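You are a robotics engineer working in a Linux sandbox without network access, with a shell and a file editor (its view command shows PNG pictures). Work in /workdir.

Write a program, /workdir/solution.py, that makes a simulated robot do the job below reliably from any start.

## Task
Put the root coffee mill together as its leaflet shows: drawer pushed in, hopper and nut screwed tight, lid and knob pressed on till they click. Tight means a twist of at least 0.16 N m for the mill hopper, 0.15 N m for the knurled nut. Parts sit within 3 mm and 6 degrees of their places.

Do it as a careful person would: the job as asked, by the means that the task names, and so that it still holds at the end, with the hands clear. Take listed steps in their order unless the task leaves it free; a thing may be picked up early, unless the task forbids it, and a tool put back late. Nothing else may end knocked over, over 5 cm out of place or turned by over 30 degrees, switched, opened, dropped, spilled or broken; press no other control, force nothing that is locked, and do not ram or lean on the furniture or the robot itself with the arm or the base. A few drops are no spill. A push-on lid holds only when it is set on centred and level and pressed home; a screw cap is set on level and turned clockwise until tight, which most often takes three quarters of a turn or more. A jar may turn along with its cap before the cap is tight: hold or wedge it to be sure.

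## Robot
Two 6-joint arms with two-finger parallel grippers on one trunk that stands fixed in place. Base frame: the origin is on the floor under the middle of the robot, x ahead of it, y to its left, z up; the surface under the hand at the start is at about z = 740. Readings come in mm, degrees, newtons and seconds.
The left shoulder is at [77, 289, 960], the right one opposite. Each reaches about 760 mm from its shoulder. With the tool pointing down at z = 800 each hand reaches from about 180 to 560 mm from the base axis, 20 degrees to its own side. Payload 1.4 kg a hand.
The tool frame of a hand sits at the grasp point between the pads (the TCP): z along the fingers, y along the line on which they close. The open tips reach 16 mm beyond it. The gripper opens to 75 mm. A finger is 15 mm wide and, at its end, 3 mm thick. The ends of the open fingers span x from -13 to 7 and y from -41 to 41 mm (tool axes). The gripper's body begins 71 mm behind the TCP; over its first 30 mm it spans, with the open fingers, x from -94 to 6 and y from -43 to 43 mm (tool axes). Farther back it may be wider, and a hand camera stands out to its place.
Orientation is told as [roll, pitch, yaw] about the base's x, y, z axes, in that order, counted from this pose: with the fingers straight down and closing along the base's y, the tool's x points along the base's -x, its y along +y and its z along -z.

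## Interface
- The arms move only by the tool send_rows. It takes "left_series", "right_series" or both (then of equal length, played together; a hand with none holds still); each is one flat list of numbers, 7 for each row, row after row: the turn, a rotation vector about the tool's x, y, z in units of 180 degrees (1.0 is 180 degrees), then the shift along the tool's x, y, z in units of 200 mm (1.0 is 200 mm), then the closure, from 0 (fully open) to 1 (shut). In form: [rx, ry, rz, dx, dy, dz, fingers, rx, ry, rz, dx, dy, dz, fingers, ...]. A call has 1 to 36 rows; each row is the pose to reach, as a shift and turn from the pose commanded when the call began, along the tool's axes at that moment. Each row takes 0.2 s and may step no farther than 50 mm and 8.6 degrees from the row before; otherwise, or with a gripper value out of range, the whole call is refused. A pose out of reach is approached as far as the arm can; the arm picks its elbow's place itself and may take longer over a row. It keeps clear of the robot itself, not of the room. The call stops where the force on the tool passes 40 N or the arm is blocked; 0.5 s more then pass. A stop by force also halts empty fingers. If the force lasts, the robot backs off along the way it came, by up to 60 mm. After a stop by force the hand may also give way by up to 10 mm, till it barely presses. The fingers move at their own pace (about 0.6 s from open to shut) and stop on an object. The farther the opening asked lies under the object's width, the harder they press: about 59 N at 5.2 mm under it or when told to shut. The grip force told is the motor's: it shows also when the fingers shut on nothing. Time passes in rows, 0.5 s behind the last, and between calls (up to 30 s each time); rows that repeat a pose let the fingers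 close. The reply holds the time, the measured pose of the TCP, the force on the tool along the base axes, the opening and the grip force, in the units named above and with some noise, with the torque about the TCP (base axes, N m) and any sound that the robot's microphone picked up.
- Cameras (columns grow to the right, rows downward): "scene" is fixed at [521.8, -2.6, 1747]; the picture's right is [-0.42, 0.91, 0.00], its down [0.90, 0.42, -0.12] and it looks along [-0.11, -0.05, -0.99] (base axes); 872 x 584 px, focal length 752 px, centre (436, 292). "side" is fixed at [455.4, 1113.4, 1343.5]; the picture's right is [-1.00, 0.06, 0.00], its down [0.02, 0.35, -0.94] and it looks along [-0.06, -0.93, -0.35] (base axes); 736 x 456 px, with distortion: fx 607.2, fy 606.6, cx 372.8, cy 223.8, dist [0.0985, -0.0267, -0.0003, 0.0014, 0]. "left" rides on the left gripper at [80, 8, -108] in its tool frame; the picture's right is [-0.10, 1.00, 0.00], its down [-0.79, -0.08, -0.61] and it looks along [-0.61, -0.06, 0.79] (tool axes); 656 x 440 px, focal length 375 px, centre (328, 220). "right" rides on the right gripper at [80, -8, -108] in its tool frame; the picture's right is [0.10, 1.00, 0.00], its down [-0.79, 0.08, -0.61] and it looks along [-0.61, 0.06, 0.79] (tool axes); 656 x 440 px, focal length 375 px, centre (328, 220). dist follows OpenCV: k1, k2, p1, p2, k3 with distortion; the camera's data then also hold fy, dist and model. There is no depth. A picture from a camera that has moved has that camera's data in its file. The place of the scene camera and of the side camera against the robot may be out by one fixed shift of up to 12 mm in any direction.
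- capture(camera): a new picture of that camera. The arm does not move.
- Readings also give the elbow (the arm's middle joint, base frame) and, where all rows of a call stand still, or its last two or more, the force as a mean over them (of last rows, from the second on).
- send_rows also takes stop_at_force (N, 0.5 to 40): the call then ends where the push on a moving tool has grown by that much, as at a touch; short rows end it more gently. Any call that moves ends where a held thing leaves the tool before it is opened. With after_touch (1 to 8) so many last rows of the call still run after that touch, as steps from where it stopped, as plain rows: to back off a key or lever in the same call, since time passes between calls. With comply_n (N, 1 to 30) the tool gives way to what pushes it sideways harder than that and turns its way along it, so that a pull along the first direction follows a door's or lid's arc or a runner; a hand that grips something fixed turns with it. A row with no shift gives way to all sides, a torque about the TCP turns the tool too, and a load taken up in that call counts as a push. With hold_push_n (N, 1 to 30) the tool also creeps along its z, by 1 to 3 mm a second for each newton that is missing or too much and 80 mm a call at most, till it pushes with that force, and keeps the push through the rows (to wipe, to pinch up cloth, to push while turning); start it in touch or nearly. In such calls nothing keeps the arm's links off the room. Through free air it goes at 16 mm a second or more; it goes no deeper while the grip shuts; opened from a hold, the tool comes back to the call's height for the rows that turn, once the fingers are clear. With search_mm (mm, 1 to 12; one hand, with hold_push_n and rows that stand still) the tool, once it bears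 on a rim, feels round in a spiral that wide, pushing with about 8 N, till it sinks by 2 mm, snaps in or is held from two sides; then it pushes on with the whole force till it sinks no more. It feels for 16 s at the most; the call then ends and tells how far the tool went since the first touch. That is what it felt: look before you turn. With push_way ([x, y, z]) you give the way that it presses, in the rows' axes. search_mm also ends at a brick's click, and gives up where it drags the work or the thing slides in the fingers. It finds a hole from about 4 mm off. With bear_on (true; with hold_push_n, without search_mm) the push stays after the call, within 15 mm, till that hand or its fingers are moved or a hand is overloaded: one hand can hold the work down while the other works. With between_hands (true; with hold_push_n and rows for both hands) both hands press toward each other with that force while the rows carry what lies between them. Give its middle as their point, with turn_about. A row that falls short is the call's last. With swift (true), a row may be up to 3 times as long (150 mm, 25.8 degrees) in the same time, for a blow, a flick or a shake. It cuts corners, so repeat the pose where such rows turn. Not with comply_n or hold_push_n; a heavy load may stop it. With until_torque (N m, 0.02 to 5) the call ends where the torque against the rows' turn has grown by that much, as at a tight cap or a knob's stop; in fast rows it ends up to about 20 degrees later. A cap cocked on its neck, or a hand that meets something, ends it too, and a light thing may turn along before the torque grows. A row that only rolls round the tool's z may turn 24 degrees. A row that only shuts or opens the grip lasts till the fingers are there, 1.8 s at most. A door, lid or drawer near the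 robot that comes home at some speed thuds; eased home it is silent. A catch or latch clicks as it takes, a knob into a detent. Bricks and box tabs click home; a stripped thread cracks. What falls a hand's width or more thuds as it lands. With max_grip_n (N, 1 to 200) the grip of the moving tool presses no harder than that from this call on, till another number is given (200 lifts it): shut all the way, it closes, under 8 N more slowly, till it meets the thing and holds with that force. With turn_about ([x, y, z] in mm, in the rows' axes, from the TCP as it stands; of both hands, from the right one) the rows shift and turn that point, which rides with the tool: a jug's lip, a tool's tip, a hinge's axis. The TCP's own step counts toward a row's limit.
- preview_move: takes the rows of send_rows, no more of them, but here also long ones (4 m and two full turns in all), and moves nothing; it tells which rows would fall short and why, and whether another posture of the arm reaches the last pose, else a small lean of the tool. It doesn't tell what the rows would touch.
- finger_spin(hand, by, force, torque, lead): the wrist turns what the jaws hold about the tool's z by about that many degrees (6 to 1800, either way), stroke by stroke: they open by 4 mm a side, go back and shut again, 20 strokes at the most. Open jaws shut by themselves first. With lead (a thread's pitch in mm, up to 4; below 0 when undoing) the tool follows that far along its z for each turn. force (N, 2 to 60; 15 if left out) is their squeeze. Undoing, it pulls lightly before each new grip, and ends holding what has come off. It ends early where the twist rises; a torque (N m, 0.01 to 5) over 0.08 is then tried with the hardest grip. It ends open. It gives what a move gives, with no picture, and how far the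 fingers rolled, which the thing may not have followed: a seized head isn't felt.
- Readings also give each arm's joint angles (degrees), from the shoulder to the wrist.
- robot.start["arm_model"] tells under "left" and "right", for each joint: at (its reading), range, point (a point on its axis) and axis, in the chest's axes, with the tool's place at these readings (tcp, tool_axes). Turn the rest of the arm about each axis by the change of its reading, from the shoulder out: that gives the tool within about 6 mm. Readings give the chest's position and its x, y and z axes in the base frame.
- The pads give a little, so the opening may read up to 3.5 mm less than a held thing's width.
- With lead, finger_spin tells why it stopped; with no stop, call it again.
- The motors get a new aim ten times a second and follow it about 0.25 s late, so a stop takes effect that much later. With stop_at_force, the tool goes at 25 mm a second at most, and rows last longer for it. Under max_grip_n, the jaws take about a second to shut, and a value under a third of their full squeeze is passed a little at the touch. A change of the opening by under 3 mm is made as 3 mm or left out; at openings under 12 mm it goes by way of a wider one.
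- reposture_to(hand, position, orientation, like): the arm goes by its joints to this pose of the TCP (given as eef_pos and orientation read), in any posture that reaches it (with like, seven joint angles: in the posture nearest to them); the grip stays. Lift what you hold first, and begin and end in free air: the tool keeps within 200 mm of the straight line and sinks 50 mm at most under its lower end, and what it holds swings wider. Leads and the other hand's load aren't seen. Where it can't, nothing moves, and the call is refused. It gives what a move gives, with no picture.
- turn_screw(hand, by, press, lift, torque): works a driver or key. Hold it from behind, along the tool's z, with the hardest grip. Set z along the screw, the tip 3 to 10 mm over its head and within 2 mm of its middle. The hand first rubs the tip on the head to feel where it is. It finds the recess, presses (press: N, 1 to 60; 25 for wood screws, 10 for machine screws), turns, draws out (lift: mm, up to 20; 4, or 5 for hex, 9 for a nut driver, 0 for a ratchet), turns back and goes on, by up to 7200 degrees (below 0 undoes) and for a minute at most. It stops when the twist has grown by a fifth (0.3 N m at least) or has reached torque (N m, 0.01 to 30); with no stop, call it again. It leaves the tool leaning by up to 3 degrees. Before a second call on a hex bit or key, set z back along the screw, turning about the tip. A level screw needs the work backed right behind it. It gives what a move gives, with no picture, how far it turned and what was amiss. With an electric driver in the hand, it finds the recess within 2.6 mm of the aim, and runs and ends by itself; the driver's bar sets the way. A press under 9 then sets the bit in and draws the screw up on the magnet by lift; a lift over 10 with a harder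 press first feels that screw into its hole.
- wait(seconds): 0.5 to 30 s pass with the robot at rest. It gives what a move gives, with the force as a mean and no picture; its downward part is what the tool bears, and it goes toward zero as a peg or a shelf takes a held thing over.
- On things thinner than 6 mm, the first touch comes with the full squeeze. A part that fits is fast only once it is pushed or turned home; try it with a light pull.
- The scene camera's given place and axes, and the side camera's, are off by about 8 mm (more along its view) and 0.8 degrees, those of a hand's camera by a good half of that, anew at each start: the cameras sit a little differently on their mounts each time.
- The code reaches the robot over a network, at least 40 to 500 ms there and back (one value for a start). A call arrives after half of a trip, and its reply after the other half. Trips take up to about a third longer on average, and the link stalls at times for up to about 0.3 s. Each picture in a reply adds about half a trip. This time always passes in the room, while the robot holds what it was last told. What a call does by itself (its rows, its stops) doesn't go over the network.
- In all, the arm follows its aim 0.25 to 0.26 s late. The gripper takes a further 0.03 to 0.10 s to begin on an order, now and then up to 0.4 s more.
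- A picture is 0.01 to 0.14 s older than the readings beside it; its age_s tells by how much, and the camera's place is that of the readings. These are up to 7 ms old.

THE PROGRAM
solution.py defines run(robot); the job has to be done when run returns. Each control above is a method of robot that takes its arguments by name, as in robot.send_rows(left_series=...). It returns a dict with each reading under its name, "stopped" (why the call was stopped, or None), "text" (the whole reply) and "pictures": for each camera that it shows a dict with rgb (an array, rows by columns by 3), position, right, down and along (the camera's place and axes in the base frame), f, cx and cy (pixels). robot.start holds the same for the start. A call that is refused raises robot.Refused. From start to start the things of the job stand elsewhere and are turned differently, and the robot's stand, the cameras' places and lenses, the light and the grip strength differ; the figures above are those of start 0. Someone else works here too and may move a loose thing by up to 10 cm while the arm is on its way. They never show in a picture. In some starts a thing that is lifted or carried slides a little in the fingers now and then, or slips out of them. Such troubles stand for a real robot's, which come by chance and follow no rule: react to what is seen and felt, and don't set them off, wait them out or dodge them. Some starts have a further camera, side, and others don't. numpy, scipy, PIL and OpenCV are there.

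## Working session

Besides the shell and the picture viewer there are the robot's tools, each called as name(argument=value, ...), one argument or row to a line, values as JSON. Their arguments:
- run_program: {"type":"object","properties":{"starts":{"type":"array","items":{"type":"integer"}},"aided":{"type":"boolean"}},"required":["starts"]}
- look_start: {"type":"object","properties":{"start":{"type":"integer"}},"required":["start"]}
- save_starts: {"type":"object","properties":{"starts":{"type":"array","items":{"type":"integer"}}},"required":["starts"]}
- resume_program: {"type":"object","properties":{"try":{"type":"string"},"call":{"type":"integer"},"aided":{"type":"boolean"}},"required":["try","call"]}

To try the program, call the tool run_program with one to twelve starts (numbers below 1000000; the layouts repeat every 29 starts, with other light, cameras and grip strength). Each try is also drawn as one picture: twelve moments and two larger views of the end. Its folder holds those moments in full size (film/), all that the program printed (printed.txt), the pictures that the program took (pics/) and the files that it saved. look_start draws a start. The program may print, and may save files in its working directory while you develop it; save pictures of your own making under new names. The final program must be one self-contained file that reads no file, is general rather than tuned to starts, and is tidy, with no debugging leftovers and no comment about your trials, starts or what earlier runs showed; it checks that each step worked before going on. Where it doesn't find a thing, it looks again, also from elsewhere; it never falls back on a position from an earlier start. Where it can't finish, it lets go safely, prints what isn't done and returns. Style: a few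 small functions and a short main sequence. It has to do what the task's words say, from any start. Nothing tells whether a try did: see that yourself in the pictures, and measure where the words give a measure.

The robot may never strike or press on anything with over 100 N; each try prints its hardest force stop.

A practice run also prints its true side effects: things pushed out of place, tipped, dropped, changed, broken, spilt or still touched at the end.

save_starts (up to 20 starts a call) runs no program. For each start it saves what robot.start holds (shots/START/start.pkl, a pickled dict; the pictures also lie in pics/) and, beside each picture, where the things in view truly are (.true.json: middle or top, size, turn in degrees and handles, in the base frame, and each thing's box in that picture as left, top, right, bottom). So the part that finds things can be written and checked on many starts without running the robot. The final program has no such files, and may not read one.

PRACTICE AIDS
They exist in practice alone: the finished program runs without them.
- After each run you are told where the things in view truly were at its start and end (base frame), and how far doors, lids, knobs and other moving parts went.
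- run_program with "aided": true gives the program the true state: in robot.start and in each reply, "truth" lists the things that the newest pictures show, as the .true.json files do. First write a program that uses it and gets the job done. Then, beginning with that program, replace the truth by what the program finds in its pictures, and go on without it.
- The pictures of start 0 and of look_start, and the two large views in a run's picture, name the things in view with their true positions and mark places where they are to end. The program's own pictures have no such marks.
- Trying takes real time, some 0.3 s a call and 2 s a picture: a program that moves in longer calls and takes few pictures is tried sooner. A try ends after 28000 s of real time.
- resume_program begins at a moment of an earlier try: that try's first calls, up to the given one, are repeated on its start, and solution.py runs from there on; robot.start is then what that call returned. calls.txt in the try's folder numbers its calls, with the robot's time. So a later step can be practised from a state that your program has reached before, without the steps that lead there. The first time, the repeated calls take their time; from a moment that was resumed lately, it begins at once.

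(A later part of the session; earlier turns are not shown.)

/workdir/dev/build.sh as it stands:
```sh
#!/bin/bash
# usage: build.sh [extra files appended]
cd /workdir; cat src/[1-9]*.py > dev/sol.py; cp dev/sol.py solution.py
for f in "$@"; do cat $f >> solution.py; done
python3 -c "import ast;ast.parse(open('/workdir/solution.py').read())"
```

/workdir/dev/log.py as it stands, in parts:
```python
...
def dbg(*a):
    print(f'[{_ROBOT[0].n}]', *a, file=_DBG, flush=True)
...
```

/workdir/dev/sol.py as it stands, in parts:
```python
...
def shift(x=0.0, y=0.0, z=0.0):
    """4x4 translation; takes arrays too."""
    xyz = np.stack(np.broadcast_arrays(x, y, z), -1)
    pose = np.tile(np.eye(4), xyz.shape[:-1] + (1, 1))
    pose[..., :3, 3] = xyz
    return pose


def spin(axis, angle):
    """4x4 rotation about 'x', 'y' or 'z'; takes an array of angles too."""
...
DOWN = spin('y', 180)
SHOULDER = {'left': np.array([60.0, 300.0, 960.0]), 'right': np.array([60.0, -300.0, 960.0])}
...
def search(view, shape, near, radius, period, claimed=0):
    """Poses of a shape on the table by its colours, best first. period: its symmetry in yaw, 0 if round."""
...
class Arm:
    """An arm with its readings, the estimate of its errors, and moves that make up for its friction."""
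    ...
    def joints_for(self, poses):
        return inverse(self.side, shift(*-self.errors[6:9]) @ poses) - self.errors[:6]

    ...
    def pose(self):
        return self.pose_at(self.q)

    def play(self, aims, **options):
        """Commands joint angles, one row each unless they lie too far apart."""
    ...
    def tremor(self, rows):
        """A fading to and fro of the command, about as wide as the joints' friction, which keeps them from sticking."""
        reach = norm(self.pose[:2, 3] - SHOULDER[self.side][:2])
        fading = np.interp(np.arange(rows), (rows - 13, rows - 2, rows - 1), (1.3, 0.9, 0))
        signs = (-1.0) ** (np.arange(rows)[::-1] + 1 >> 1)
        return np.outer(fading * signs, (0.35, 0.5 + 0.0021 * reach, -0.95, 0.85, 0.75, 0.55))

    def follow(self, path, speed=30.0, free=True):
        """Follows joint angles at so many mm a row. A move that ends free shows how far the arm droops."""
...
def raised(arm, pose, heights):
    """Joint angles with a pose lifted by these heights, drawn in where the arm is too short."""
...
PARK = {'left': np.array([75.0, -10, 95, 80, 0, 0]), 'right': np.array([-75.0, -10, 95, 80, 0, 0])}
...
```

View /workdir/runs/021_start4/film.png

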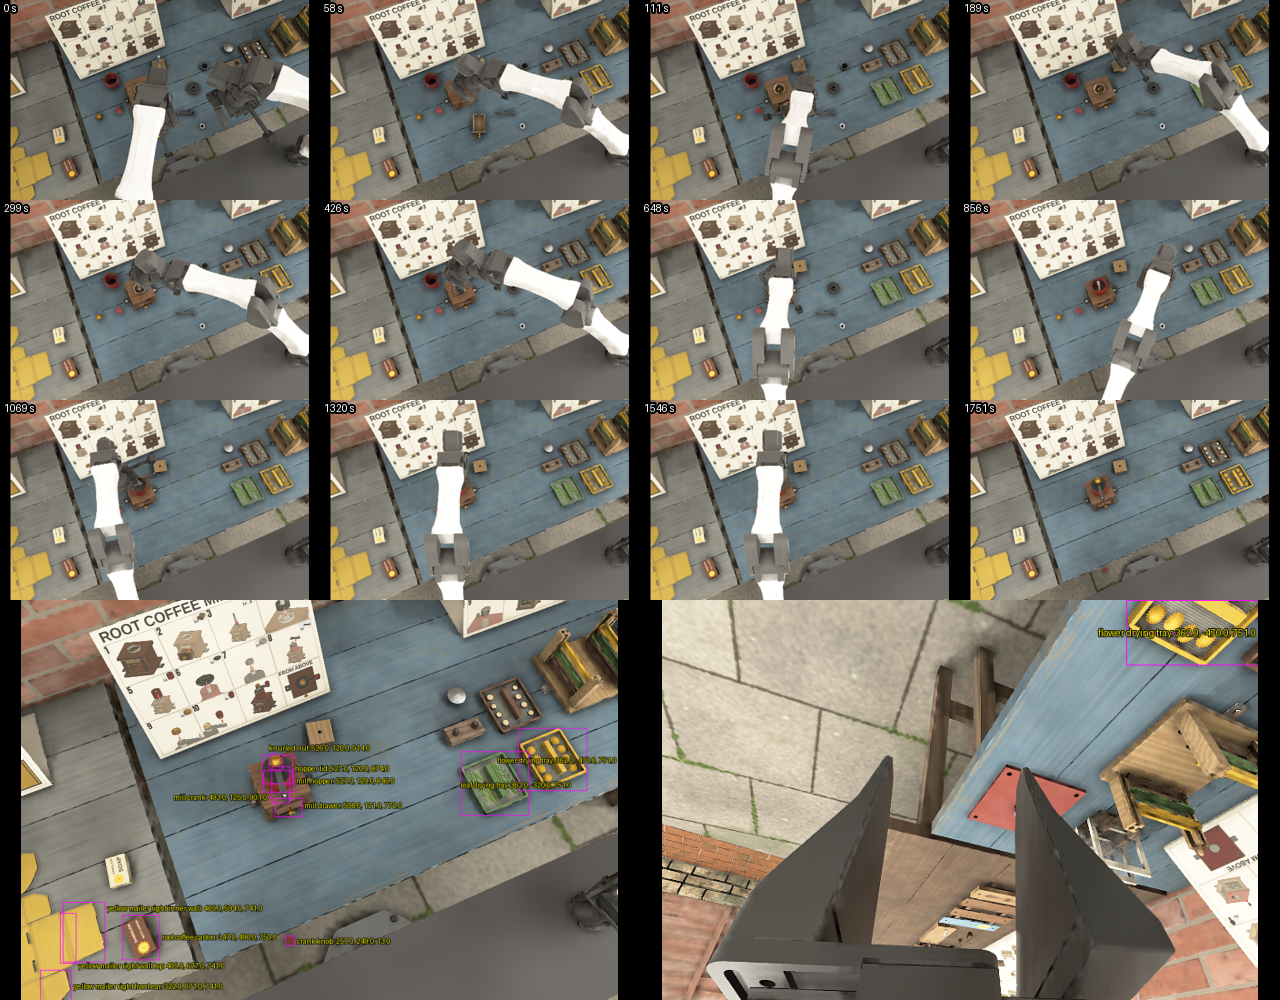

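```bash
cd /workdir && f=runs/021_start4/dbg.txt; grep -E "^\[34[4-9]\]" $f | grep TQ; awk '/CHECKPOINT hopper /,/CHECKPOINT nut_on/' $f | grep -vE "fit mill|follow . [0-9]+ miss [^]]*\] $" | cut -c1-190
```

```text
[344]    TQ 990 T [-16.  26.  12.] F [ 7.5 -2.9  2.9] lag [ 0.3 -0.5  1.4 -1.5 -1.2  1.7] gap 57.6
[345]    TQ 1000 T [ 3.  0. 45.] F [ 3.5 -2.9  0. ] lag [ 0.3 -0.2  0.8 -0.9 -1.8  2.5] gap 57.6
[346]    TQ 1010 T [-6. 10. 33.] F [-0.9 -0.4 -0.8] lag [ 0.4  0.3 -0.2  0.8 -1.7  2.3] gap 57.2
[347]    TQ 1020 T [ 1. -6. 81.] F [-8.6  0.6  0. ] lag [ 0.4  1.1 -1.6  1.8 -2.7  4.7] gap 57.6
[353] CHECKPOINT hopper {'capture': 35, 'send_rows': 768} cpu 81 all 884
[353] CARRY lid left [22.5  0. ] 315 2.6 0 [516.  125.3 865. ]
[355]   fit lid s=0.62 n=378 d=[-1.4  1.7  2.8 -0.2 -0.   0. ]
[355] t=856 take
[358]   fit lid s=0.57 n=368 d=[-0.1 -0.6  1.3 -0.3  0.2  0.1]
[360]   fit lid s=0.57 n=369 d=[-0.2  0.4 -0.4 -0.   0.2  0. ]
[366]   fit lid s=0.66 n=316 d=[-0.4 -0.8  0.4 -0.3 -0.2  0. ]
[367] t=888 line_up
[368]   fit lid s=0.56 n=316 d=[ 0.2 -1.   0.2 -0.2 -0.2  0. ]
[371]   fit lid s=0.55 n=316 d=[ 0.2 -1.   0.3 -0.2 -0.2  0. ]
[372]   follow l 8 miss [-0.2  0.1  1.3] contact
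[373]   fit lid s=0.49 n=298 d=[ 0.2 -1.   0.3 -0.3 -0.7 -0. ]
[373]    AT  [  0.4  -0.1 138.9] [-0.4 -0.5] yaw -150.0 gap 24.0 F [ 1.4 -0.9  0. ] lag [-0.   0.2 -0.  -0.1  0.   0. ]
[374]   follow l 2 miss [ 0.2 -0.2  3.6] contact
[375]   fit lid s=0.58 n=248 d=[ 0.2 -1.   0.3 -0.4 -0.7 -0. ]
[375]    AT  [ -0.3   0.1 126.5] [-0.3 -0.2] yaw -149.9 gap 24.0 F [ 3.4 -0.3  1. ] lag [ 0.1  0.5 -0.  -0.1 -0.1  0.1]
[375] CHECKPOINT lid_on {'capture': 39, 'send_rows': 821} cpu 86 all 947
[376]    AT 4 [  0.2  -0.6 125.7] [-0.2 -0.1] yaw -149.8 gap 24.0 F [-1.9 -0.8  1.8] lag [ 0.   1.8  0.8  1.1 -0.2  0.1]
[377]    AT 8 [  0.8  -0.1 124.9] [ 0.  -0.1] yaw -149.9 gap 24.0 F [ 1.  -0.8  6.5] lag [ 0.1  3.1  1.6  2.3 -0.4  0.1]
[378]    AT 12 [  1.6  -0.2 124. ] [0.2 0. ] yaw -149.9 gap 24.0 F [-4.8  1.9  9.7] lag [ 0.1  4.4  2.5  3.3 -0.5  0.1]
[379]    AT 16 [  2.3  -0.7 123.1] [0.3 0.1] yaw -149.9 gap 24.0 F [ 0.6 -0.1 13.3] lag [ 0.1  5.8  3.2  4.4 -0.5  0.1]
[380] send_rows {} {'heard': 'snap'}
[380]    AT 20 [  3.4  -0.6 121.5] [0.5 0.3] yaw -149.9 gap 24.0 F [ 1.9 -0.7 19.5] lag [ 0.2  7.1  3.8  5.6 -0.6  0.1]
[381]    AT 24 [  4.4  -2.  120.2] [0.7 0.5] yaw -149.9 gap 24.0 F [-1.8 -0.1 20.9] lag [ 0.   8.4  4.5  6.4 -0.6 -0. ]
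[382]    AT 28 [  6.1  -2.2 117.5] [1.1 0.8] yaw -150.0 gap 24.0 F [-0.8 -0.1 24.6] lag [ 0.1  9.6  5.2  7.2 -0.7 -0. ]
[384]   fit lid s=0.64 n=248 d=[ 0.3 -1.   0.3 -0.4 -0.5  0. ]
[384]    AT  [ -0.   -0.  125.1] [-0.1  0.1] yaw -149.8 gap 24.0 F [-6.7  2.  -2.2] lag [ 0.   0.3 -0.  -0.1 -0.1  0.1]
[384] t=919 release
[388] CHECKPOINT lid {'capture': 41, 'send_rows': 853} cpu 88 all 981
[388] CARRY spacer left [22.5  0. ] 300 2.3 0 [516.  125.3 883. ]
[390]   fit spacer s=0.72 n=138 d=[-0.   0.7  2.2 -0.2 -0.2  0. ]
[390] t=935 take
[393]   fit spacer s=0.80 n=138 d=[-0.4 -0.2  0.9 -0.3  0.   0. ]
[395]   fit spacer s=0.80 n=138 d=[-0.7  0.   0.3 -0.2  0.1  0. ]
[398]   fit spacer s=0.69 n=103 d=[ 1.   0.2 -0.2 -0.1 -0.1  0. ]
[399] t=957 line_up
[400]   fit spacer s=0.56 n=103 d=[ 0.9  0.9 -0.4  0.1  0.1 -0. ]
[402]   fit spacer s=0.53 n=103 d=[ 0.8  0.9 -0.4  0.2  0.1 -0. ]
[403]   follow l 4 miss [-0.7 -0.4 -2.8] contact
[404]   fit spacer s=0.69 n=99 d=[ 0.4  0.9 -0.2  0.2  0.  -0. ]
[404]    AT  [  1.1  -0.5 154.2] [0.3 0. ] yaw -134.8 gap 20.4 F [ 6.3 -3.2  1.5] lag [ 0.1 -0.2 -0.1  0.  -0.1  0.2]
[405]   follow l 3 miss [0.  0.2 2.9] contact
[406]   fit spacer s=0.60 n=84 d=[ 0.6  0.8 -0.2  0.1 -0.1  0. ]
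[406]   (wide) 0.60 0.64 [ 1.   0.8 -0.5  0.3 -0.2  0. ]
[406]    AT  [ -0.3  -0.3 143.1] [-0.3 -0.3] yaw -134.9 gap 20.4 F [0.5 0.  0.7] lag [ 0.   0.4 -0.1 -0.  -0.2  0.1]
[406] t=972 release
[410] CHECKPOINT spacer {'capture': 45, 'send_rows': 899} cpu 93 all 1037
[410] CARRY crank left [-15.   0.] 180 8.8 0 [516.  125.3 893. ]
[412]   fit crank s=0.46 n=306 d=[-0.4  0.7  1.4 -0.1 -0.2  0.3]
[412] t=990 take
[415]   fit crank s=0.42 n=318 d=[-1.3  0.   3.   0.1 -0.1 -0.8]
[417]   fit crank s=0.44 n=293 d=[-0.1  0.4 -0.2 -0.   0.3  1.3]
[421]   fit crank s=0.48 n=238 d=[-0.1  0.3 -0.5 -0.8  0.6 -0.6]
[423]   fit crank s=0.54 n=249 d=[ 0.5 -0.3 -1.3  1.2 -0.5 -0.9]
[425] t=1026 line_up
[426]   fit crank s=0.54 n=241 d=[-0.2  0.1 -1.4 -1.2 -0.2 -0.9]
[429]   fit crank s=0.54 n=244 d=[-0.3  0.1 -1.4 -1.2 -0.2 -0.8]
[434]   fit crank s=0.55 n=242 d=[-0.1 -0.  -1.5 -2.2 -0.5 -1. ]
[434]   SLID 0.48 0.55 [-0.1 -0.  -1.5 -2.2 -0.5 -1. ]
[438]    AT  [ -0.   -0.5 175.1] [0.2 0.1] yaw 89.8 gap 19.6 F [ 5.1 -0.6  1.4] lag [-0.   0.   0.2 -0.1 -0.  -0.1]
[439]   follow l 7 miss [ 0.1 -1.7  3. ] contact
[440]   fit crank s=0.55 n=227 d=[ 0.2  0.1 -0.1 -0.1 -0.1 -0.1]
[440]    AT  [ -0.9   0.6 152.6] [ 0.6 -0.7] yaw 90.0 gap 19.6 F [ 3.2 -0.8  0.2] lag [ 0.   0.7 -0.9  0.7  0.5  0.1]
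[440] CHECKPOINT crank_on {'capture': 50, 'send_rows': 986} cpu 103 all 1139
[441]    AT 3 [ -0.2   0.  152. ] [ 0.4 -0.5] yaw 90.0 gap 19.6 F [-2.7  0.5  2.4] lag [ 0.1  1.7 -0.2  0.8  1.6  0.1]
[443]   fit crank s=0.56 n=233 d=[ 0.2  0.1  0.   0.1 -0.  -0.1]
[443]    AT  [ -0.3  -0.1 152.8] [ 0.2 -0.3] yaw 90.1 gap 19.6 F [-10.    1.9  -3.8] lag [ 0.1  0.5 -0.4  0.1  0.3  0.1]
[443] t=1074 release
[447] CHECKPOINT crank {'capture': 50, 'send_rows': 998} cpu 105 all 1153
[447] CARRY nut left [22.5  0. ] 0 2.4 0 [516.  125.3 901. ]
[449]   fit nut s=0.60 n=109 d=[ 0.4 -0.1 -1.4 -0.2  0.  -0.1]
[449] t=1090 take
[452]   fit nut s=0.54 n=114 d=[ 2.  -0.6 -0.6 -0.1  0.1 -0.1]
[454]   fit nut s=0.59 n=114 d=[-0.3  0.1  0.5  0.1 -0.   0. ]
[457]   fit nut s=0.53 n=88 d=[ 0.3 -0.2 -0.6 -0.   1.2  0. ]
[457]   (wide) 0.53 0.56 [ 0.9 -0.3 -1.1 -0.3  1.3  0. ]
[458] t=1113 line_up
[459]   fit nut s=0.51 n=81 d=[ 0.3 -0.1 -0.3 -0.1  0.5  0. ]
[461]   fit nut s=0.52 n=82 d=[ 0.2 -0.1 -0.2 -0.1  0.4  0. ]
[466]   fit nut s=0.50 n=81 d=[ 0.  -0.2 -0.2 -0.1  0.5  0. ]
[470]    AT  [  1.2  -0.9 173.7] [0.1 0.1] yaw -165.1 gap 23.6 F [-3.3  1.5 -4.5] lag [-0.   0.1 -0.  -0.2  0.  -0.1]
[471]   follow l 3 miss [-1.3  0.6  6.4] contact
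[472]   fit nut s=0.45 n=87 d=[-0.1 -0.2 -0.1 -0.2  0.7 -0. ]
[472]    AT  [  1.4   0.  167.6] [-0.   0.1] yaw -165.1 gap 23.6 F [ 2.2 -0.5  0.2] lag [-0.   0.4  0.8 -1.1 -0.  -0.1]
[472] CHECKPOINT nut_on {'capture': 54, 'send_rows': 1074} cpu 112 all 1240
```

```bash
cd /workdir && cat > dev/tq.sh <<'E'
#!/bin/bash
awk "/CHECKPOINT $2_on/,/CHECKPOINT $2 /" runs/$1/dbg.txt | python3 -c "
import sys,re
for l in sys.stdin:
    if ' TQ ' in l: print(re.search(r'T \[(.*?)\]',l).group(1).split()[-1].rstrip('.'),end=' ')
    elif 'CAP' in l or 'sound' in l: print(l.strip())
"
E
chmod +x dev/tq.sh; dev/tq.sh 021_start4 nut; echo; dev/tq.sh 021_start29 hopper | tail -4; echo; dev/tq.sh 021_start3 hopper | tail -4; dev/tq.sh 021_start29 nut | tail -12
```

```text
10 7 11 10 14 7 [482] CAP [ -0.    0.1 166.2]
8 7 13 9 4 8 [493] CAP [ -0.    0.1 166.2]
14 13 13 9 12 13 [504] CAP [ -0.    0.1 166.1]
10 6 8 9 13 10 [515] CAP [  0.    0.1 165.9]
12 10 10 11 9 12 [526] CAP [  0.   -0.  165.9]
8 8 11 12 10 12 [537] CAP [  0.   -0.1 165.7]
10 10 10 9 11 12 [548] CAP [  0.   -0.1 166.2]
8 7 8 9 8 10 [559] CAP [ -0.   -0.1 166.5]
6 11 9 13 9 14 [570] CAP [ -0.1   0.  166.2]
8 10 13 8 16 7 [581] CAP [ -0.1   0.1 166.4]
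12 13 9 9 11 8 [592] CAP [ -0.1   0.1 165.8]
6 11 17 8 11 16 [603] CAP [ -0.    0.1 165.7]
11 10 12 8 7 12 [614] CAP [ -0.    0.1 165.2]
11 10 10 10 13 9 [625] CAP [ -0.    0.1 165.3]
8 8 8 12 10 9 [636] CAP [ -0.    0.1 165.1]
8 10 9 9 10 11 [647] CAP [  0.   0. 165.]
11 13 14 12 10 5 [658] CAP [  0.   -0.  164.9]
9 13 12 10 11 6 [669] CAP [  0.   -0.1 165. ]
8 9 10 10 4 6 [680] CAP [  0.   -0.1 165.3]
11 10 9 10 8 8 [691] CAP [ -0.   -0.1 165.4]
11 9 9 6 10 7 [702] CAP [ -0.1   0.1 165.6]
10 10 12 7 9 9 [713] CAP [ -0.1   0.2 165.1]
10 10 6 8 7 9 [724] CAP [ -0.    0.1 165. ]
8 12 8 5 12 7 [735] CAP [ -0.    0.1 164.7]

10 12 12 11 17 13 [333] CAP [-0.  -0.1 80.8]
15 11 17 15 11 17 [344] CAP [-0.   0.  80.8]
14 17 12 14 12 15 [355] CAP [-0.  -0.  80.3]
11 14 17 68 [363] CAP [-0.1 -0.1 79.6]

11 13 19 17 16 16 [350] CAP [-0.   0.  80.9]
11 9 11 16 18 18 [361] CAP [-0.  -0.  80.4]
13 13 10 17 14 14 [372] CAP [-0.1  0.  80.2]
44 35 57 [379] CAP [-0. -0. 81.]
10 6 8 11 9 8 [660] CAP [  0.  -0. 167.]
5 6 8 6 8 9 [671] CAP [  0.1  -0.  167. ]
10 4 5 3 10 8 [682] CAP [  0.   -0.  167.1]
8 8 9 9 5 7 [693] CAP [  0.  -0. 167.]
5 9 7 7 8 12 [704] CAP [  0.   -0.  166.9]
9 8 9 4 6 5 [715] CAP [  0.  -0. 167.]
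8 10 7 5 6 10 [726] CAP [  0.  -0. 167.]
9 10 6 8 6 12 [737] CAP [  0.   -0.  167.1]
8 6 8 7 11 6 [748] CAP [  0.   -0.  167.2]
5 6 6 5 6 6 [759] CAP [  0.1  -0.  167. ]
8 9 8 8 6 8 [770] CAP [  0.1  -0.  167. ]
5 9 9 10 5 5 [781] CAP [ -0.   -0.1 167. ]
```

```bash
cd /workdir && python3 dev/ov.py 021_start4 440 447 472 482 493 504 559 625 735 -k3 -s0.8; grep -n "heard" runs/021*/dbg.txt
```

```text
runs/021_start29/dbg.txt:455:[397] send_rows {} {'heard': 'snap'}
runs/021_start29/dbg.txt:920:[818] send_rows {} {'heard': 'thud'}
runs/021_start29/dbg.txt:921:[819] send_rows {} {'heard': 'thud'}
runs/021_start3/dbg.txt:494:[436] send_rows {} {'heard': 'snap'}
runs/021_start3/dbg.txt:590:[506] send_rows {} {'heard': 'thud'}
runs/021_start3/dbg.txt:626:[532] send_rows {} {'stopped': 'stopped in row 8 (right hand): the held thing left the tool; the commanded pose is now the measured one', 'heard': 'pop, thud', 'stopped in row 8 (right hand)': 'the held thing left the tool; the commanded pose is now the measured one'}
runs/021_start4/dbg.txt:430:[380] send_rows {} {'heard': 'snap'}
runs/021_start4/dbg.txt:872:[777] send_rows {} {'heard': 'thud'}
runs/021_start4/dbg.txt:873:[778] send_rows {} {'heard': 'thud'}
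```

View /tmp/a.png

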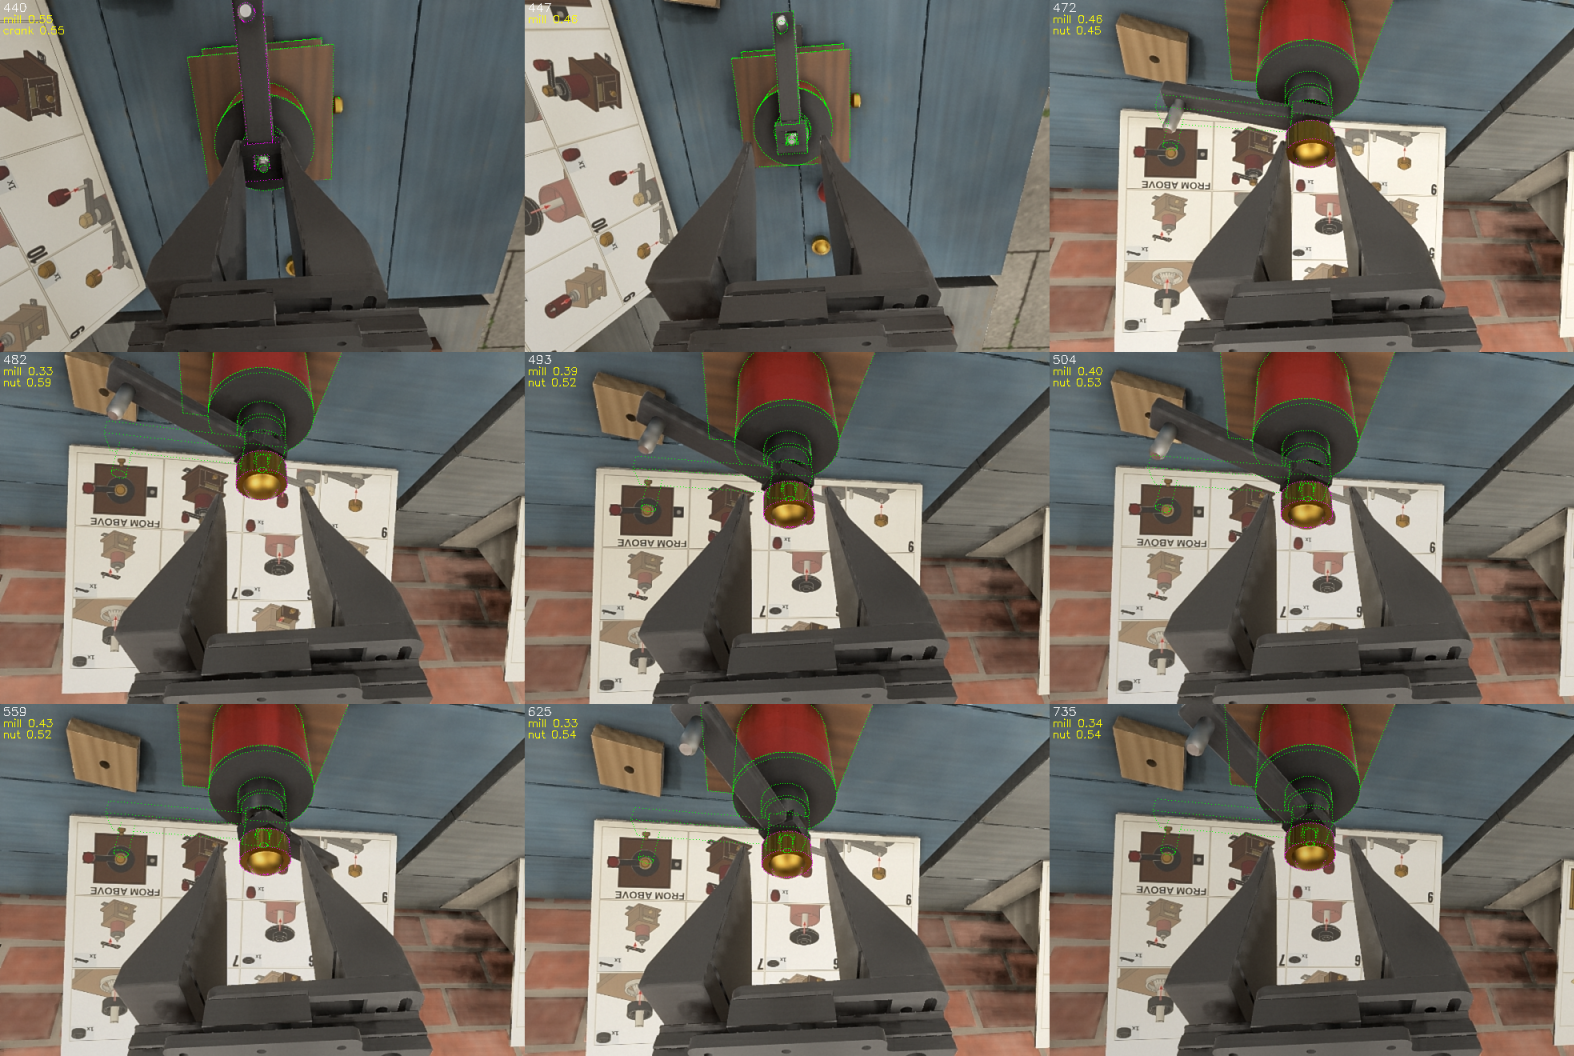

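```bash
cd /workdir && f=runs/021_start3/dbg.txt; awk '/CHECKPOINT lid_on/,0' $f | grep -vE "fit mill" | cut -c1-170 | grep -vE "fit (spacer|lid)" | tail -112
```

```text
[429] CHECKPOINT lid_on {'capture': 49, 'send_rows': 937} cpu 83 all 1070
[430]    AT 4 [ -0.2  -2.4 128.8] [ 0.2 -1. ] yaw -119.9 gap 24.0 F [-1.  -0.3  3.2] lag [-0.1  1.5  1.6  0.1 -0.1  0. ]
[431]    AT 8 [ -0.7  -2.1 128.1] [ 0.3 -0.9] yaw -119.9 gap 24.0 F [ 0.  -0.2  7.8] lag [ 0.   2.8  2.3  0.7 -0.2  0. ]
[432]    AT 12 [ -0.   -1.6 126.7] [ 0.3 -0.7] yaw -119.9 gap 24.0 F [-2.6 -1.5  9.5] lag [ 0.   4.   3.   1.2 -0.2  0. ]
[433]    AT 16 [  0.2  -1.4 125. ] [ 0.3 -0.6] yaw -120.0 gap 24.0 F [-2.8 -1.1 13.1] lag [-0.   5.3  3.5  1.9 -0.2 -0.1]
[434]    AT 20 [  0.3  -1.1 123.9] [ 0.3 -0.4] yaw -120.0 gap 24.0 F [ 3.5  1.5 18.6] lag [ 0.   6.5  4.3  2.2 -0.3 -0.1]
[435]    AT 24 [  0.9   0.1 122.4] [ 0.3 -0.1] yaw -120.0 gap 24.0 F [-4.6 -2.2 19.1] lag [-0.   7.6  5.   2.5 -0.3 -0.1]
[436] send_rows {} {'heard': 'snap'}
[436]    AT 28 [  1.7   2.5 115. ] [0.  0.9] yaw -120.0 gap 24.0 F [-2.9  0.1 21.9] lag [-0.   8.3  5.4  2.7 -0.1 -0.1]
[438]    AT  [  0.1   0.1 125.4] [ 0.  -0.2] yaw -120.0 gap 24.0 F [-2.9 -1.4 -1.6] lag [-0.1 -0.3  0.5 -0.5  0.1 -0.1]
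[438] t=1084 release
[441]   follow r 11 miss [ 1.4 -0.2  0.3] 
[442] CHECKPOINT lid {'capture': 50, 'send_rows': 973} cpu 85 all 1109
[442] CARRY spacer right [15.  0.] 45 1.8 0 [ 532.7 -146.7  883. ]
[443]   follow r 50 miss [-0.4 -0.7  0.7] 
[444] t=1099 take
[446]   follow r 29 miss [1.  0.  0.1] 
[447] TROUBLE the spacer is not where it was
[449]   follow r 6 miss [-0.4  0.3  0.4] 
[449] t=1111 survey
[451]   follow r 121 miss [-0.9  1.5  1.4] 
[452] CARRY spacer right [15.  0.] 60 1.8 0 [ 532.7 -146.7  883. ]
[454]   follow r 119 miss [ 0.  -1.6 -1.4] 
[455] t=1133 take
[457]   follow r 27 miss [-1.9 -0.9 -0.9] 
[459]   follow r 5 miss [ 0.3 -0.2  0.1] 
[462]   follow r 6 miss [1.  1.  0.6] 
[464]   follow r 93 miss [-1.7  1.  -0.4] 
[464] t=1156 line_up
[466]   follow r 0 miss [1.8 0.9 3.1] 
[467]   follow r 1 miss [-0.6  0.  -3.4] 
[468]   follow r 0 miss [-0.6 -0.4 -2.1] 
[469]   follow r 0 miss [-1.1 -0.7 -4.3] 
[471]   follow r 0 miss [-0.2 -0.   1.2] 
[473]   follow r 5 miss [-0.5 -0.5 -1.5] contact
[474]   (wide) 0.57 0.62 [ 0.7 -0.3 -0.5  0.7 -2.9 -0. ]
[474]    AT  [ -0.4   0.4 155.9] [ 2.  -1.1] yaw 179.8 gap 20.2 F [-0.2  0.6 -1.7] lag [ 0.1  0.2 -0.7  0.5 -0.  -0.1]
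[475]   follow r 3 miss [ 1.7  0.1 12.1] contact
[476]    AT  [ -1.2  -1.9 152.9] [ 0.2 -0.1] yaw 179.9 gap 20.2 F [-1.6 -0.2  1.5] lag [-0.   1.2  0.5 -0.3  0.1 -0.1]
[476] t=1187 release
[479]   follow r 15 miss [0.6 0.4 3.6] 
[480] CHECKPOINT spacer {'capture': 57, 'send_rows': 1059} cpu 96 all 1213
[480] CARRY crank right [15.  0.] 180 2.5 0 [ 532.7 -146.7  893. ]
[481]   follow r 91 miss [ 2.4 -1.   0.8] 
[482]   fit crank s=0.51 n=306 d=[ 1.1  0.7 -1.2  0.1 -0.2 -1.4]
[482] t=1202 take
[484]   follow r 76 miss [-3.  -0.4 -2.1] 
[485]   fit crank s=0.45 n=225 d=[ 0.7 -0.5  2.7 -0.2 -1.1  0.6]
[486]   follow r 8 miss [ 2.8 -0.4  1.4] 
[487]   fit crank s=0.47 n=276 d=[ 0.2 -0.3 -1.3  0.   0.4 -0.4]
[488]   follow r 0 miss [-1.3  0.3 -0.9] 
[490]   follow r 6 miss [ 0.7  0.6 -0.2] 
[491]   fit crank s=0.61 n=239 d=[-1.2 -0.8 -0.2 -0.8  0.4  0.7]
[492]   follow r 91 miss [-1.2  1.9 -0.5] 
[492] t=1231 line_up
[493]   fit crank s=0.51 n=235 d=[-1.9 -0.3  0.6 -0.8  0.8  0.8]
[493]   (wide) 0.51 0.55 [-2.2 -0.5  0.9 -0.9  0.9  1. ]
[494]   follow r 0 miss [ 0.5  0.5 -0.7] 
[495]   follow r 0 miss [-0.8 -0.2 -0.4] 
[496]   follow r 0 miss [0.2 0.  1.8] 
[497]   fit crank s=0.53 n=235 d=[-1.8 -0.3  0.6 -0.9  0.9  0.7]
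[498]   follow r 0 miss [-0.   0.1 -1. ] 
[499]   fit crank s=0.50 n=233 d=[-2.1 -0.6  1.  -0.2  0.3  0.7]
[499]   (wide) 0.50 0.53 [-2.6 -0.9  1.4 -0.4  0.5  0.9]
[499]    AT  [ -0.1   0.4 171.3] [-0.2  0.7] yaw 89.9 gap 19.2 F [-3.6 -1.  -2.6] lag [-0.  -0.1  0.1 -0.1  0.  -0. ]
[500]   follow r 4 miss [ 0.9  0.4 18.9] contact
[501]   fit crank s=0.47 n=234 d=[-2.1 -0.6  1.  -0.3  0.3  0.6]
[501]   (wide) 0.47 0.51 [-2.8 -1.1  1.6 -0.7  0.5  0.8]
[501]    AT  [ -0.6  -1.2 169.1] [0.5 1.6] yaw 89.6 gap 19.2 F [5.  0.6 7.8] lag [ 0.1  1.5  1.4 -1.4 -0.3 -0.3]
[501] CHECKPOINT crank_on {'capture': 61, 'send_rows': 1116} cpu 104 all 1282
[502]    AT 3 [ -0.9  -1.1 168.2] [0.4 1.5] yaw 89.5 gap 19.2 F [-2.  -1.1  5.9] lag [ 0.1  2.5  2.  -0.8 -0.3 -0.3]
[504]   fit crank s=0.49 n=235 d=[-2.  -0.3  0.7 -0.7  0.8  0.7]
[504]    AT  [ -0.6  -1.4 169.1] [0.4 1. ] yaw 89.6 gap 19.2 F [-4.1 -1.7  3.6] lag [ 0.2  1.6  1.4 -1.3 -0.3 -0.3]
[504] t=1259 release
[506] send_rows {} {'heard': 'thud'}
[507]   follow r 16 miss [-1.  -0.5 -0.4] 
[508] CHECKPOINT crank {'capture': 62, 'send_rows': 1134} cpu 105 all 1303
[508] CARRY nut right [15.  0.] 345 1.9 0 [ 532.7 -146.7  901. ]
[509]   follow r 60 miss [4.2 0.7 1.1] 
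[510]   fit nut s=0.65 n=109 d=[-1.1 -0.1  1.  -0.1  0.1 -0.1]
[510] t=1275 take
[512]   follow r 28 miss [ 2.2 -0.7  1.3] 
[513]   fit nut s=0.66 n=114 d=[ 0.8  0.5  1.3 -0.2  0.   0. ]
[514]   follow r 4 miss [-2.2 -0.5 -1.8] 
[515]   fit nut s=0.64 n=114 d=[ 0.1  0.6  0.8 -0.1  0.1 -0. ]
[516]   follow r 0 miss [ 0.2 -0.2  0.4] 
[518]   follow r 4 miss [-1.7 -0.2 -0.5] 
[519]   fit nut s=0.60 n=79 d=[-0.4  0.2  0.2  0.2  0.5  0. ]
[520]   follow r 67 miss [-2.   1.5 -2.3] 
[520] t=1303 line_up
[521]   fit nut s=0.50 n=79 d=[-0.3 -0.1  0.  -0.2  0.2  0. ]
[522]   follow r 0 miss [-0.  -0.5  0. ] 
[523]   fit nut s=0.53 n=79 d=[-0.3 -0.2  0.1 -0.1  0.2  0. ]
[524]   follow r 0 miss [-0.   0.7 -2.3] 
[525]   follow r 0 miss [ 0.   0.6 -3.2] 
[526]   follow r 0 miss [-0.3 -1.4 -3. ] 
[527]   follow r 0 miss [-0.1  1.1  2.6] 
[528]   fit nut s=0.50 n=79 d=[-0.2 -0.  -0.1 -0.3  0.2 -0. ]
[529]   follow r 1 miss [ 0.  -0.2  3.9] 
[530]   follow r 0 miss [-0.3  0.2 -4.8] 
[530] TROUBLE the right hand is held up
[531]   follow r 12 miss [ 1.2 -0.2 -5.3] 
[531] t=1335 put_down
[532] send_rows {} {'stopped': 'stopped in row 8 (right hand): the held thing left the tool; the commanded pose is now the measured one', 'heard': 'pop, thud', 'stopped i
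```

```bash
cd /workdir && cat > /tmp/e3.py <<'E'
TRACE=[]
def run(robot):
    arms=[Arm(robot,s) for s in SHOULDER]; out=[]
    for arm in arms:
        arm.follow([raised(arm, arm.pose, [1070 - arm.pose[2, 3]])[0], PARK[arm.side]], speed=40)
    for arm in arms:
        sg=1 if arm.side=='left' else -1
        for reach,pitch in ((300,10),(450,25),(580,50)):
            T=shift(*SHOULDER[arm.side][:2],1075)@spin('z',sg*15)@shift(reach)@spin('y',-pitch)@DOWN
            q=arm.joints_for(T); arm.follow([q],speed=40); c=arm.command; lag=[]
            D=np.array([1.5,3,-3,3,3,3])
            for s in (1,-1,1,-1):
                arm.play(np.linspace(arm.command,c+s*D,6)[1:]); lag.append((arm.command-arm.q)*np.sign(D))
            lag=np.array(lag); f=(lag[2]-lag[1])/2; f2=(lag[2]-lag[3])/2
            out.append((arm.side,reach,q,lag))
            dbg(arm.side,reach,'f',np.round(f*100).astype(int),np.round(f2*100).astype(int),'nominal',np.round(100*abs(arm.tremor(13)[0])/1.3).astype(int),'droop',np.round(50*(lag[2]+lag[3])*np.sign(D)).astype(int))
        arm.follow([PARK[arm.side]],speed=40)
E
dev/build.sh /tmp/e3.py dev/log.py
```

```text
(no output)
```

run_program(
  starts=[0,3,4,5,6,32],
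)

```text
start 0: the program ran to its end; ended at 87 s after 34 calls; force stops 0; side effects: none; picture: runs/022_start0/film.png
truly, at the start (base frame, mm): mill drawer middle [452.0, 117.0, 758.0], turned -143.0 degrees; burr spindle middle [376.0, -180.0, 794.0], turned -166.0 degrees; ring burr middle [597.0, -118.0, 748.0], turned 80.0 degrees; spacer ring middle [425.0, 39.0, 744.0], turned -42.0 degrees; mill crank middle [332.0, 39.0, 753.0], turned 14.0 degrees; mill hopper middle [651.0, -40.0, 765.0], turned -172.0 degrees; hopper lid middle [403.0, -62.0, 749.0], turned -170.0 degrees; knurled nut middle [280.0, -126.0, 748.0], turned 88.0 degrees; crank knob middle [581.0, 102.0, 754.0], turned -159.0 degrees; spindle block middle [376.0, -180.0, 748.0], turned -166.0 degrees; roof peg middle [181.0, -380.0, 760.0], turned -135.0 degrees; peg block middle [164.0, -397.0, 751.0], turned -135.0 degrees; coffee mill leaflet middle [665.0, -279.0, 873.0], turned -131.0 degrees; vent cowl middle [206.0, -475.0, 755.0], turned -135.0 degrees; root coffee carton middle [627.0, 278.0, 750.0], turned -38.0 degrees
truly, at the end (base frame, mm): mill drawer middle [452.0, 117.0, 758.0], turned -143.0 degrees; burr spindle middle [376.0, -180.0, 794.0], turned -166.0 degrees; ring burr middle [597.0, -118.0, 748.0], turned 80.0 degrees; spacer ring middle [425.0, 39.0, 744.0], turned -42.0 degrees; mill crank middle [332.0, 39.0, 753.0], turned 14.0 degrees; mill hopper middle [651.0, -40.0, 765.0], turned -172.0 degrees; hopper lid middle [403.0, -62.0, 749.0], turned -170.0 degrees; knurled nut middle [280.0, -126.0, 748.0], turned 88.0 degrees; crank knob middle [581.0, 102.0, 754.0], turned -159.0 degrees; root drying tray middle [83.0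, -507.0, 751.0], turned -135.0 degrees; vent cowl middle [206.0, -475.0, 755.0], turned -135.0 degrees; roof peg middle [181.0, -380.0, 760.0], turned -135.0 degrees; peg block middle [164.0, -397.0, 751.0], turned -135.0 degrees; drying safe leaflet middle [156.0, -863.0, 873.0], turned -135.0 degrees
truly, parts that move: yellow mailer right front ear turns from 90 (shut) to 0 (open) degrees: -0 at the start, -0 to -0 on the way, -0 at the end; yellow mailer right inner wall turns from 90 (shut) to 0 (open) degrees: 0 at the start, 0 to 0 on the way, 0 at the end; yellow mailer right wall top turns from 90 (shut) to 0 (open) degrees: 0 at the start, 0 to 0 on the way, 0 at the end

start 3: the program ran to its end; ended at 88 s after 34 calls; force stops 0; side effects: none; picture: runs/022_start3/film.png
truly, at the start (base frame, mm): mill drawer middle [576.0, 80.0, 758.0], turned -179.0 degrees; burr spindle middle [497.0, -313.0, 794.0], turned -143.0 degrees; ring burr middle [437.0, -264.0, 748.0], turned 63.0 degrees; spacer ring middle [313.0, -37.0, 744.0], turned 108.0 degrees; mill crank middle [290.0, -202.0, 753.0], turned -73.0 degrees; mill hopper middle [666.0, -25.0, 765.0], turned 133.0 degrees; hopper lid middle [323.0, -309.0, 749.0], turned -169.0 degrees; knurled nut middle [407.0, -61.0, 748.0], turned 39.0 degrees; crank knob middle [482.0, 12.0, 754.0], turned -104.0 degrees; roof peg middle [216.0, -416.0, 760.0], turned -135.0 degrees; peg block middle [199.0, -433.0, 751.0], turned -135.0 degrees; roof peg middle [182.0, -450.0, 760.0], turned -135.0 degrees; spindle block middle [497.0, -313.0, 748.0], turned -143.0 degrees; leaf drying tray middle [100.0, -341.0, 751.0], turned -135.0 degrees; vent cowl middle [242.0, -511.0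, 755.0], turned -135.0 degrees; root drying tray middle [118.0, -542.0, 751.0], turned -135.0 degrees
truly, at the end (base frame, mm): mill drawer middle [576.0, 80.0, 758.0], turned -179.0 degrees; burr spindle middle [497.0, -313.0, 794.0], turned -143.0 degrees; ring burr middle [437.0, -264.0, 748.0], turned 63.0 degrees; spacer ring middle [313.0, -37.0, 744.0], turned 108.0 degrees; mill crank middle [290.0, -202.0, 753.0], turned -73.0 degrees; mill hopper middle [666.0, -25.0, 765.0], turned 133.0 degrees; hopper lid middle [323.0, -309.0, 749.0], turned -169.0 degrees; knurled nut middle [407.0, -61.0, 748.0], turned 39.0 degrees; crank knob middle [482.0, 12.0, 754.0], turned -104.0 degrees; roof peg middle [182.0, -450.0, 760.0], turned -135.0 degrees; root drying tray middle [118.0, -542.0, 751.0], turned -135.0 degrees; vent cowl middle [242.0, -511.0, 755.0], turned -135.0 degrees; roof peg middle [216.0, -416.0, 760.0], turned -135.0 degrees; peg block middle [199.0, -433.0, 751.0], turned -135.0 degrees; leaf drying tray middle [100.0, -341.0, 751.0], turned -135.0 degrees; drying safe leaflet middle [191.0, -899.0, 873.0], turned -135.0 degrees
truly, parts that move: yellow mailer right front ear turns from 90 (shut) to 0 (open) degrees: -0 at the start, -0 to -0 on the way, -0 at the end

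start 4: the program ran to its end; ended at 86 s after 34 calls; force stops 0; side effects: none; picture: runs/022_start4/film.png
truly, at the start (base frame, mm): mill drawer middle [367.0, 100.0, 758.0], turned -112.0 degrees; burr spindle middle [627.0, -8.0, 794.0], turned -101.0 degrees; ring burr middle [543.0, -199.0, 748.0], turned -101.0 degrees; spacer ring middle [298.0, -69.0, 744.0], turned -39.0 degrees; mill crank middle [378.0, -26.0, 753.0], turned 68.0 degrees; mill hopper middle [631.0, 213.0, 765.0], turned 12.0 degrees; hopper lid middle [467.0, -107.0, 749.0], turned 59.0 degrees; knurled nut middle [505.0, 319.0, 748.0], turned 173.0 degrees; crank knob middle [494.0, 232.0, 754.0], turned 141.0 degrees; leaf drying tray middle [362.0, -320.0, 751.0], turned -90.0 degrees; roof peg middle [497.0, -291.0, 760.0], turned -90.0 degrees; peg block middle [497.0, -315.0, 751.0], turned -90.0 degrees; roof peg middle [497.0, -339.0, 760.0], turned -90.0 degrees; spindle block middle [627.0, -8.0, 748.0], turned -101.0 degrees; root coffee carton middle [347.0, 490.0, 750.0], turned 7.0 degrees
truly, at the end (base frame, mm): mill drawer middle [367.0, 100.0, 758.0], turned -112.0 degrees; burr spindle middle [627.0, -8.0, 794.0], turned -101.0 degrees; ring burr middle [543.0, -199.0, 748.0], turned -101.0 degrees; spacer ring middle [298.0, -69.0, 744.0], turned -39.0 degrees; mill crank middle [378.0, -26.0, 753.0], turned 68.0 degrees; mill hopper middle [631.0, 213.0, 765.0], turned 12.0 degrees; hopper lid middle [467.0, -107.0, 749.0], turned 59.0 degrees; knurled nut middle [505.0, 319.0, 748.0], turned 173.0 degrees; crank knob middle [494.0, 232.0, 754.0], turned 141.0 degrees; root coffee carton middle [347.0, 490.0, 750.0], turned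 7.0 degrees; yellow mailer right front ear middle [322.0, 671.0, 741.0], turned to -0.0 degrees (shut 90.0, open 0.0); flower drying tray middle [362.0, -470.0, 751.0], turned -90.0 degrees; yellow mailer right inner wall middle [405.0, 594.0, 741.0], turned to 0.0 degrees (shut 90.0, open 0.0); yellow mailer right wall top middle [405.0, 627.0, 741.0], turned to 0.0 degrees (shut 90.0, open 0.0)
truly, parts that move: yellow mailer right front ear turns from 90 (shut) to 0 (open) degrees: -0 at the start, -0 to -0 on the way, -0 at the end; yellow mailer right inner wall turns from 90 (shut) to 0 (open) degrees: 0 at the start, 0 to 0 on the way, 0 at the end; yellow mailer right wall top turns from 90 (shut) to 0 (open) degrees: 0 at the start, 0 to 0 on the way, 0 at the end; yellow mailer right outer wall turns from 90 (shut) to 0 (open) degrees: -0 at the start, -0 to -0 on the way, -0 at the end; yellow mailer right back ear turns from 90 (shut) to 0 (open) degrees: 0 at the start, 0 to 0 on the way, 0 at the end; yellow mailer right lid wing turns from 90 (shut) to 0 (open) degrees: 0 at the start, 0 to 0 on the way, 0 at the end

start 5: the program ran to its end; ended at 88 s after 34 calls; force stops 0; side effects: none; picture: runs/022_start5/film.png
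truly, at the start (base frame, mm): mill drawer middle [527.0, 46.0, 758.0], turned 173.0 degrees; burr spindle middle [398.0, -218.0, 794.0], turned -137.0 degrees; ring burr middle [291.0, -146.0, 748.0], turned 138.0 degrees; spacer ring middle [447.0, -375.0, 744.0], turned -132.0 degrees; mill crank middle [417.0, -294.0, 753.0], turned 63.0 degrees; mill hopper middle [661.0, -66.0, 765.0], turned 131.0 degrees; hopper lid middle [430.0, -78.0, 749.0], turned 52.0 degrees; knurled nut middle [618.0, -115.0, 748.0], turned -143.0 degrees; crank knob middle [321.0, -235.0, 754.0], turned 76.0 degrees; roof peg middle [216.0, -416.0, 760.0], turned -135.0 degrees; spindle block middle [398.0, -218.0, 748.0], turned -137.0 degrees; peg block middle [199.0, -433.0, 751.0], turned -135.0 degrees; roof peg middle [182.0, -450.0, 760.0], turned -135.0 degrees; leaf drying tray middle [100.0, -341.0, 751.0], turned -135.0 degrees; vent cowl middle [242.0, -511.0, 755.0], turned -135.0 degrees; root drying tray middle [118.0, -542.0, 751.0], turned -135.0 degrees
truly, at the end (base frame, mm): mill drawer middle [527.0, 46.0, 758.0], turned 173.0 degrees; burr spindle middle [398.0, -218.0, 794.0], turned -137.0 degrees; ring burr middle [291.0, -146.0, 748.0], turned 138.0 degrees; spacer ring middle [447.0, -375.0, 744.0], turned -132.0 degrees; mill crank middle [417.0, -294.0, 753.0], turned 63.0 degrees; mill hopper middle [661.0, -66.0, 765.0], turned 131.0 degrees; hopper lid middle [430.0, -78.0, 749.0], turned 52.0 degrees; knurled nut middle [618.0, -115.0, 748.0], turned -143.0 degrees; crank knob middle [321.0, -235.0, 754.0], turned 76.0 degrees; roof peg middle [182.0, -450.0, 760.0], turned -135.0 degrees; root drying tray middle [118.0, -542.0, 751.0],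 turned -135.0 degrees; vent cowl middle [242.0, -511.0, 755.0], turned -135.0 degrees; roof peg middle [216.0, -416.0, 760.0], turned -135.0 degrees; peg block middle [199.0, -433.0, 751.0], turned -135.0 degrees; flower drying tray middle [-6.0, -447.0, 751.0], turned -135.0 degrees; leaf drying tray middle [100.0, -341.0, 751.0], turned -135.0 degrees

start 6: the program ran to its end; ended at 94 s after 34 calls; force stops 0; side effects: none; picture: runs/022_start6/film.png
truly, at the start (base frame, mm): mill drawer middle [681.0, -57.0, 758.0], turned 60.0 degrees; burr spindle middle [438.0, -216.0, 794.0], turned -113.0 degrees; ring burr middle [376.0, -274.0, 748.0], turned 104.0 degrees; spacer ring middle [398.0, -96.0, 744.0], turned 28.0 degrees; mill crank middle [322.0, -118.0, 753.0], turned -92.0 degrees; mill hopper middle [624.0, -173.0, 765.0], turned 139.0 degrees; hopper lid middle [480.0, 31.0, 749.0], turned 112.0 degrees; knurled nut middle [324.0, -10.0, 748.0], turned 157.0 degrees; crank knob middle [581.0, 18.0, 754.0], turned -86.0 degrees; spindle block middle [438.0, -216.0, 748.0], turned -113.0 degrees; roof peg middle [181.0, -380.0, 760.0], turned -135.0 degrees; peg block middle [164.0, -397.0, 751.0], turned -135.0 degrees; roof peg middle [147.0, -414.0, 760.0], turned -135.0 degrees; vent cowl middle [206.0, -475.0, 755.0], turned -135.0 degrees; leaf drying tray middle [65.0, -305.0, 751.0], turned -135.0 degrees; coffee mill leaflet middle [720.0, -305.0, 873.0], turned -132.0 degrees
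truly, at the end (base frame, mm): mill drawer middle [681.0, -57.0, 758.0], turned 60.0 degrees; burr spindle middle [438.0, -216.0, 794.0], turned -113.0 degrees; ring burr middle [376.0, -274.0, 748.0], turned 104.0 degrees; spacer ring middle [398.0, -96.0, 744.0], turned 28.0 degrees; mill crank middle [322.0, -118.0, 753.0], turned -92.0 degrees; mill hopper middle [624.0, -173.0, 765.0], turned 139.0 degrees; hopper lid middle [480.0, 31.0, 749.0], turned 112.0 degrees; knurled nut middle [324.0, -10.0, 748.0], turned 157.0 degrees; crank knob middle [581.0, 18.0, 754.0], turned -86.0 degrees; root drying tray middle [83.0, -507.0, 751.0], turned -135.0 degrees; roof peg middle [147.0, -414.0, 760.0], turned -135.0 degrees; vent cowl middle [206.0, -475.0, 755.0], turned -135.0 degrees; roof peg middle [181.0, -380.0, 760.0], turned -135.0 degrees; peg block middle [164.0, -397.0, 751.0], turned -135.0 degrees; drying safe leaflet middle [156.0, -863.0, 873.0], turned -135.0 degrees; leaf drying tray middle [65.0, -305.0, 751.0], turned -135.0 degrees
truly, parts that move: yellow mailer right front ear turns from 90 (shut) to 0 (open) degrees: -0 at the start, -0 to -0 on the way, -0 at the end

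start 32: the program ran to its end; ended at 86 s after 34 calls; force stops 0; side effects: none; picture: runs/022_start32/film.png
truly, at the start (base frame, mm): mill drawer middle [576.0, 80.0, 758.0], turned -179.0 degrees; burr spindle middle [497.0, -313.0, 794.0], turned -143.0 degrees; ring burr middle [437.0, -264.0, 748.0], turned 63.0 degrees; spacer ring middle [313.0, -37.0, 744.0], turned 108.0 degrees; mill crank middle [290.0, -202.0, 753.0], turned -73.0 degrees; mill hopper middle [666.0, -25.0, 765.0], turned 133.0 degrees; hopper lid middle [323.0, -309.0, 749.0], turned -169.0 degrees; knurled nut middle [407.0, -61.0, 748.0], turned 39.0 degrees; crank knob middle [482.0, 12.0, 754.0], turned -104.0 degrees; roof peg middle [216.0, -416.0, 760.0], turned -135.0 degrees; peg block middle [199.0, -433.0, 751.0], turned -135.0 degrees; roof peg middle [182.0, -450.0, 760.0], turned -135.0 degrees; leaf drying tray middle [100.0, -341.0, 751.0], turned -135.0 degrees; spindle block middle [497.0, -313.0, 748.0], turned -143.0 degrees; vent cowl middle [242.0, -511.0, 755.0], turned -135.0 degrees; root drying tray middle [118.0, -542.0, 751.0], turned -135.0 degrees
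truly, at the end (base frame, mm): mill drawer middle [576.0, 80.0, 758.0], turned -179.0 degrees; burr spindle middle [497.0, -313.0, 794.0], turned -143.0 degrees; ring burr middle [437.0, -264.0, 748.0], turned 63.0 degrees; spacer ring middle [313.0, -37.0, 744.0], turned 108.0 degrees; mill crank middle [290.0, -202.0, 753.0], turned -73.0 degrees; mill hopper middle [666.0, -25.0, 765.0], turned 133.0 degrees; hopper lid middle [323.0, -309.0, 749.0], turned -169.0 degrees; knurled nut middle [407.0, -61.0, 748.0], turned 39.0 degrees; crank knob middle [482.0, 12.0, 754.0], turned -104.0 degrees; roof peg middle [182.0, -450.0, 760.0], turned -135.0 degrees; root drying tray middle [118.0, -542.0, 751.0], turned -135.0 degrees; vent cowl middle [242.0, -511.0, 755.0], turned -135.0 degrees; roof peg middle [216.0, -416.0, 760.0], turned -135.0 degrees; peg block middle [199.0, -433.0, 751.0], turned -135.0 degrees; flower drying tray middle [-6.0, -447.0, 751.0], turned -135.0 degrees; leaf drying tray middle [100.0, -341.0, 751.0], turned -135.0 degrees
```

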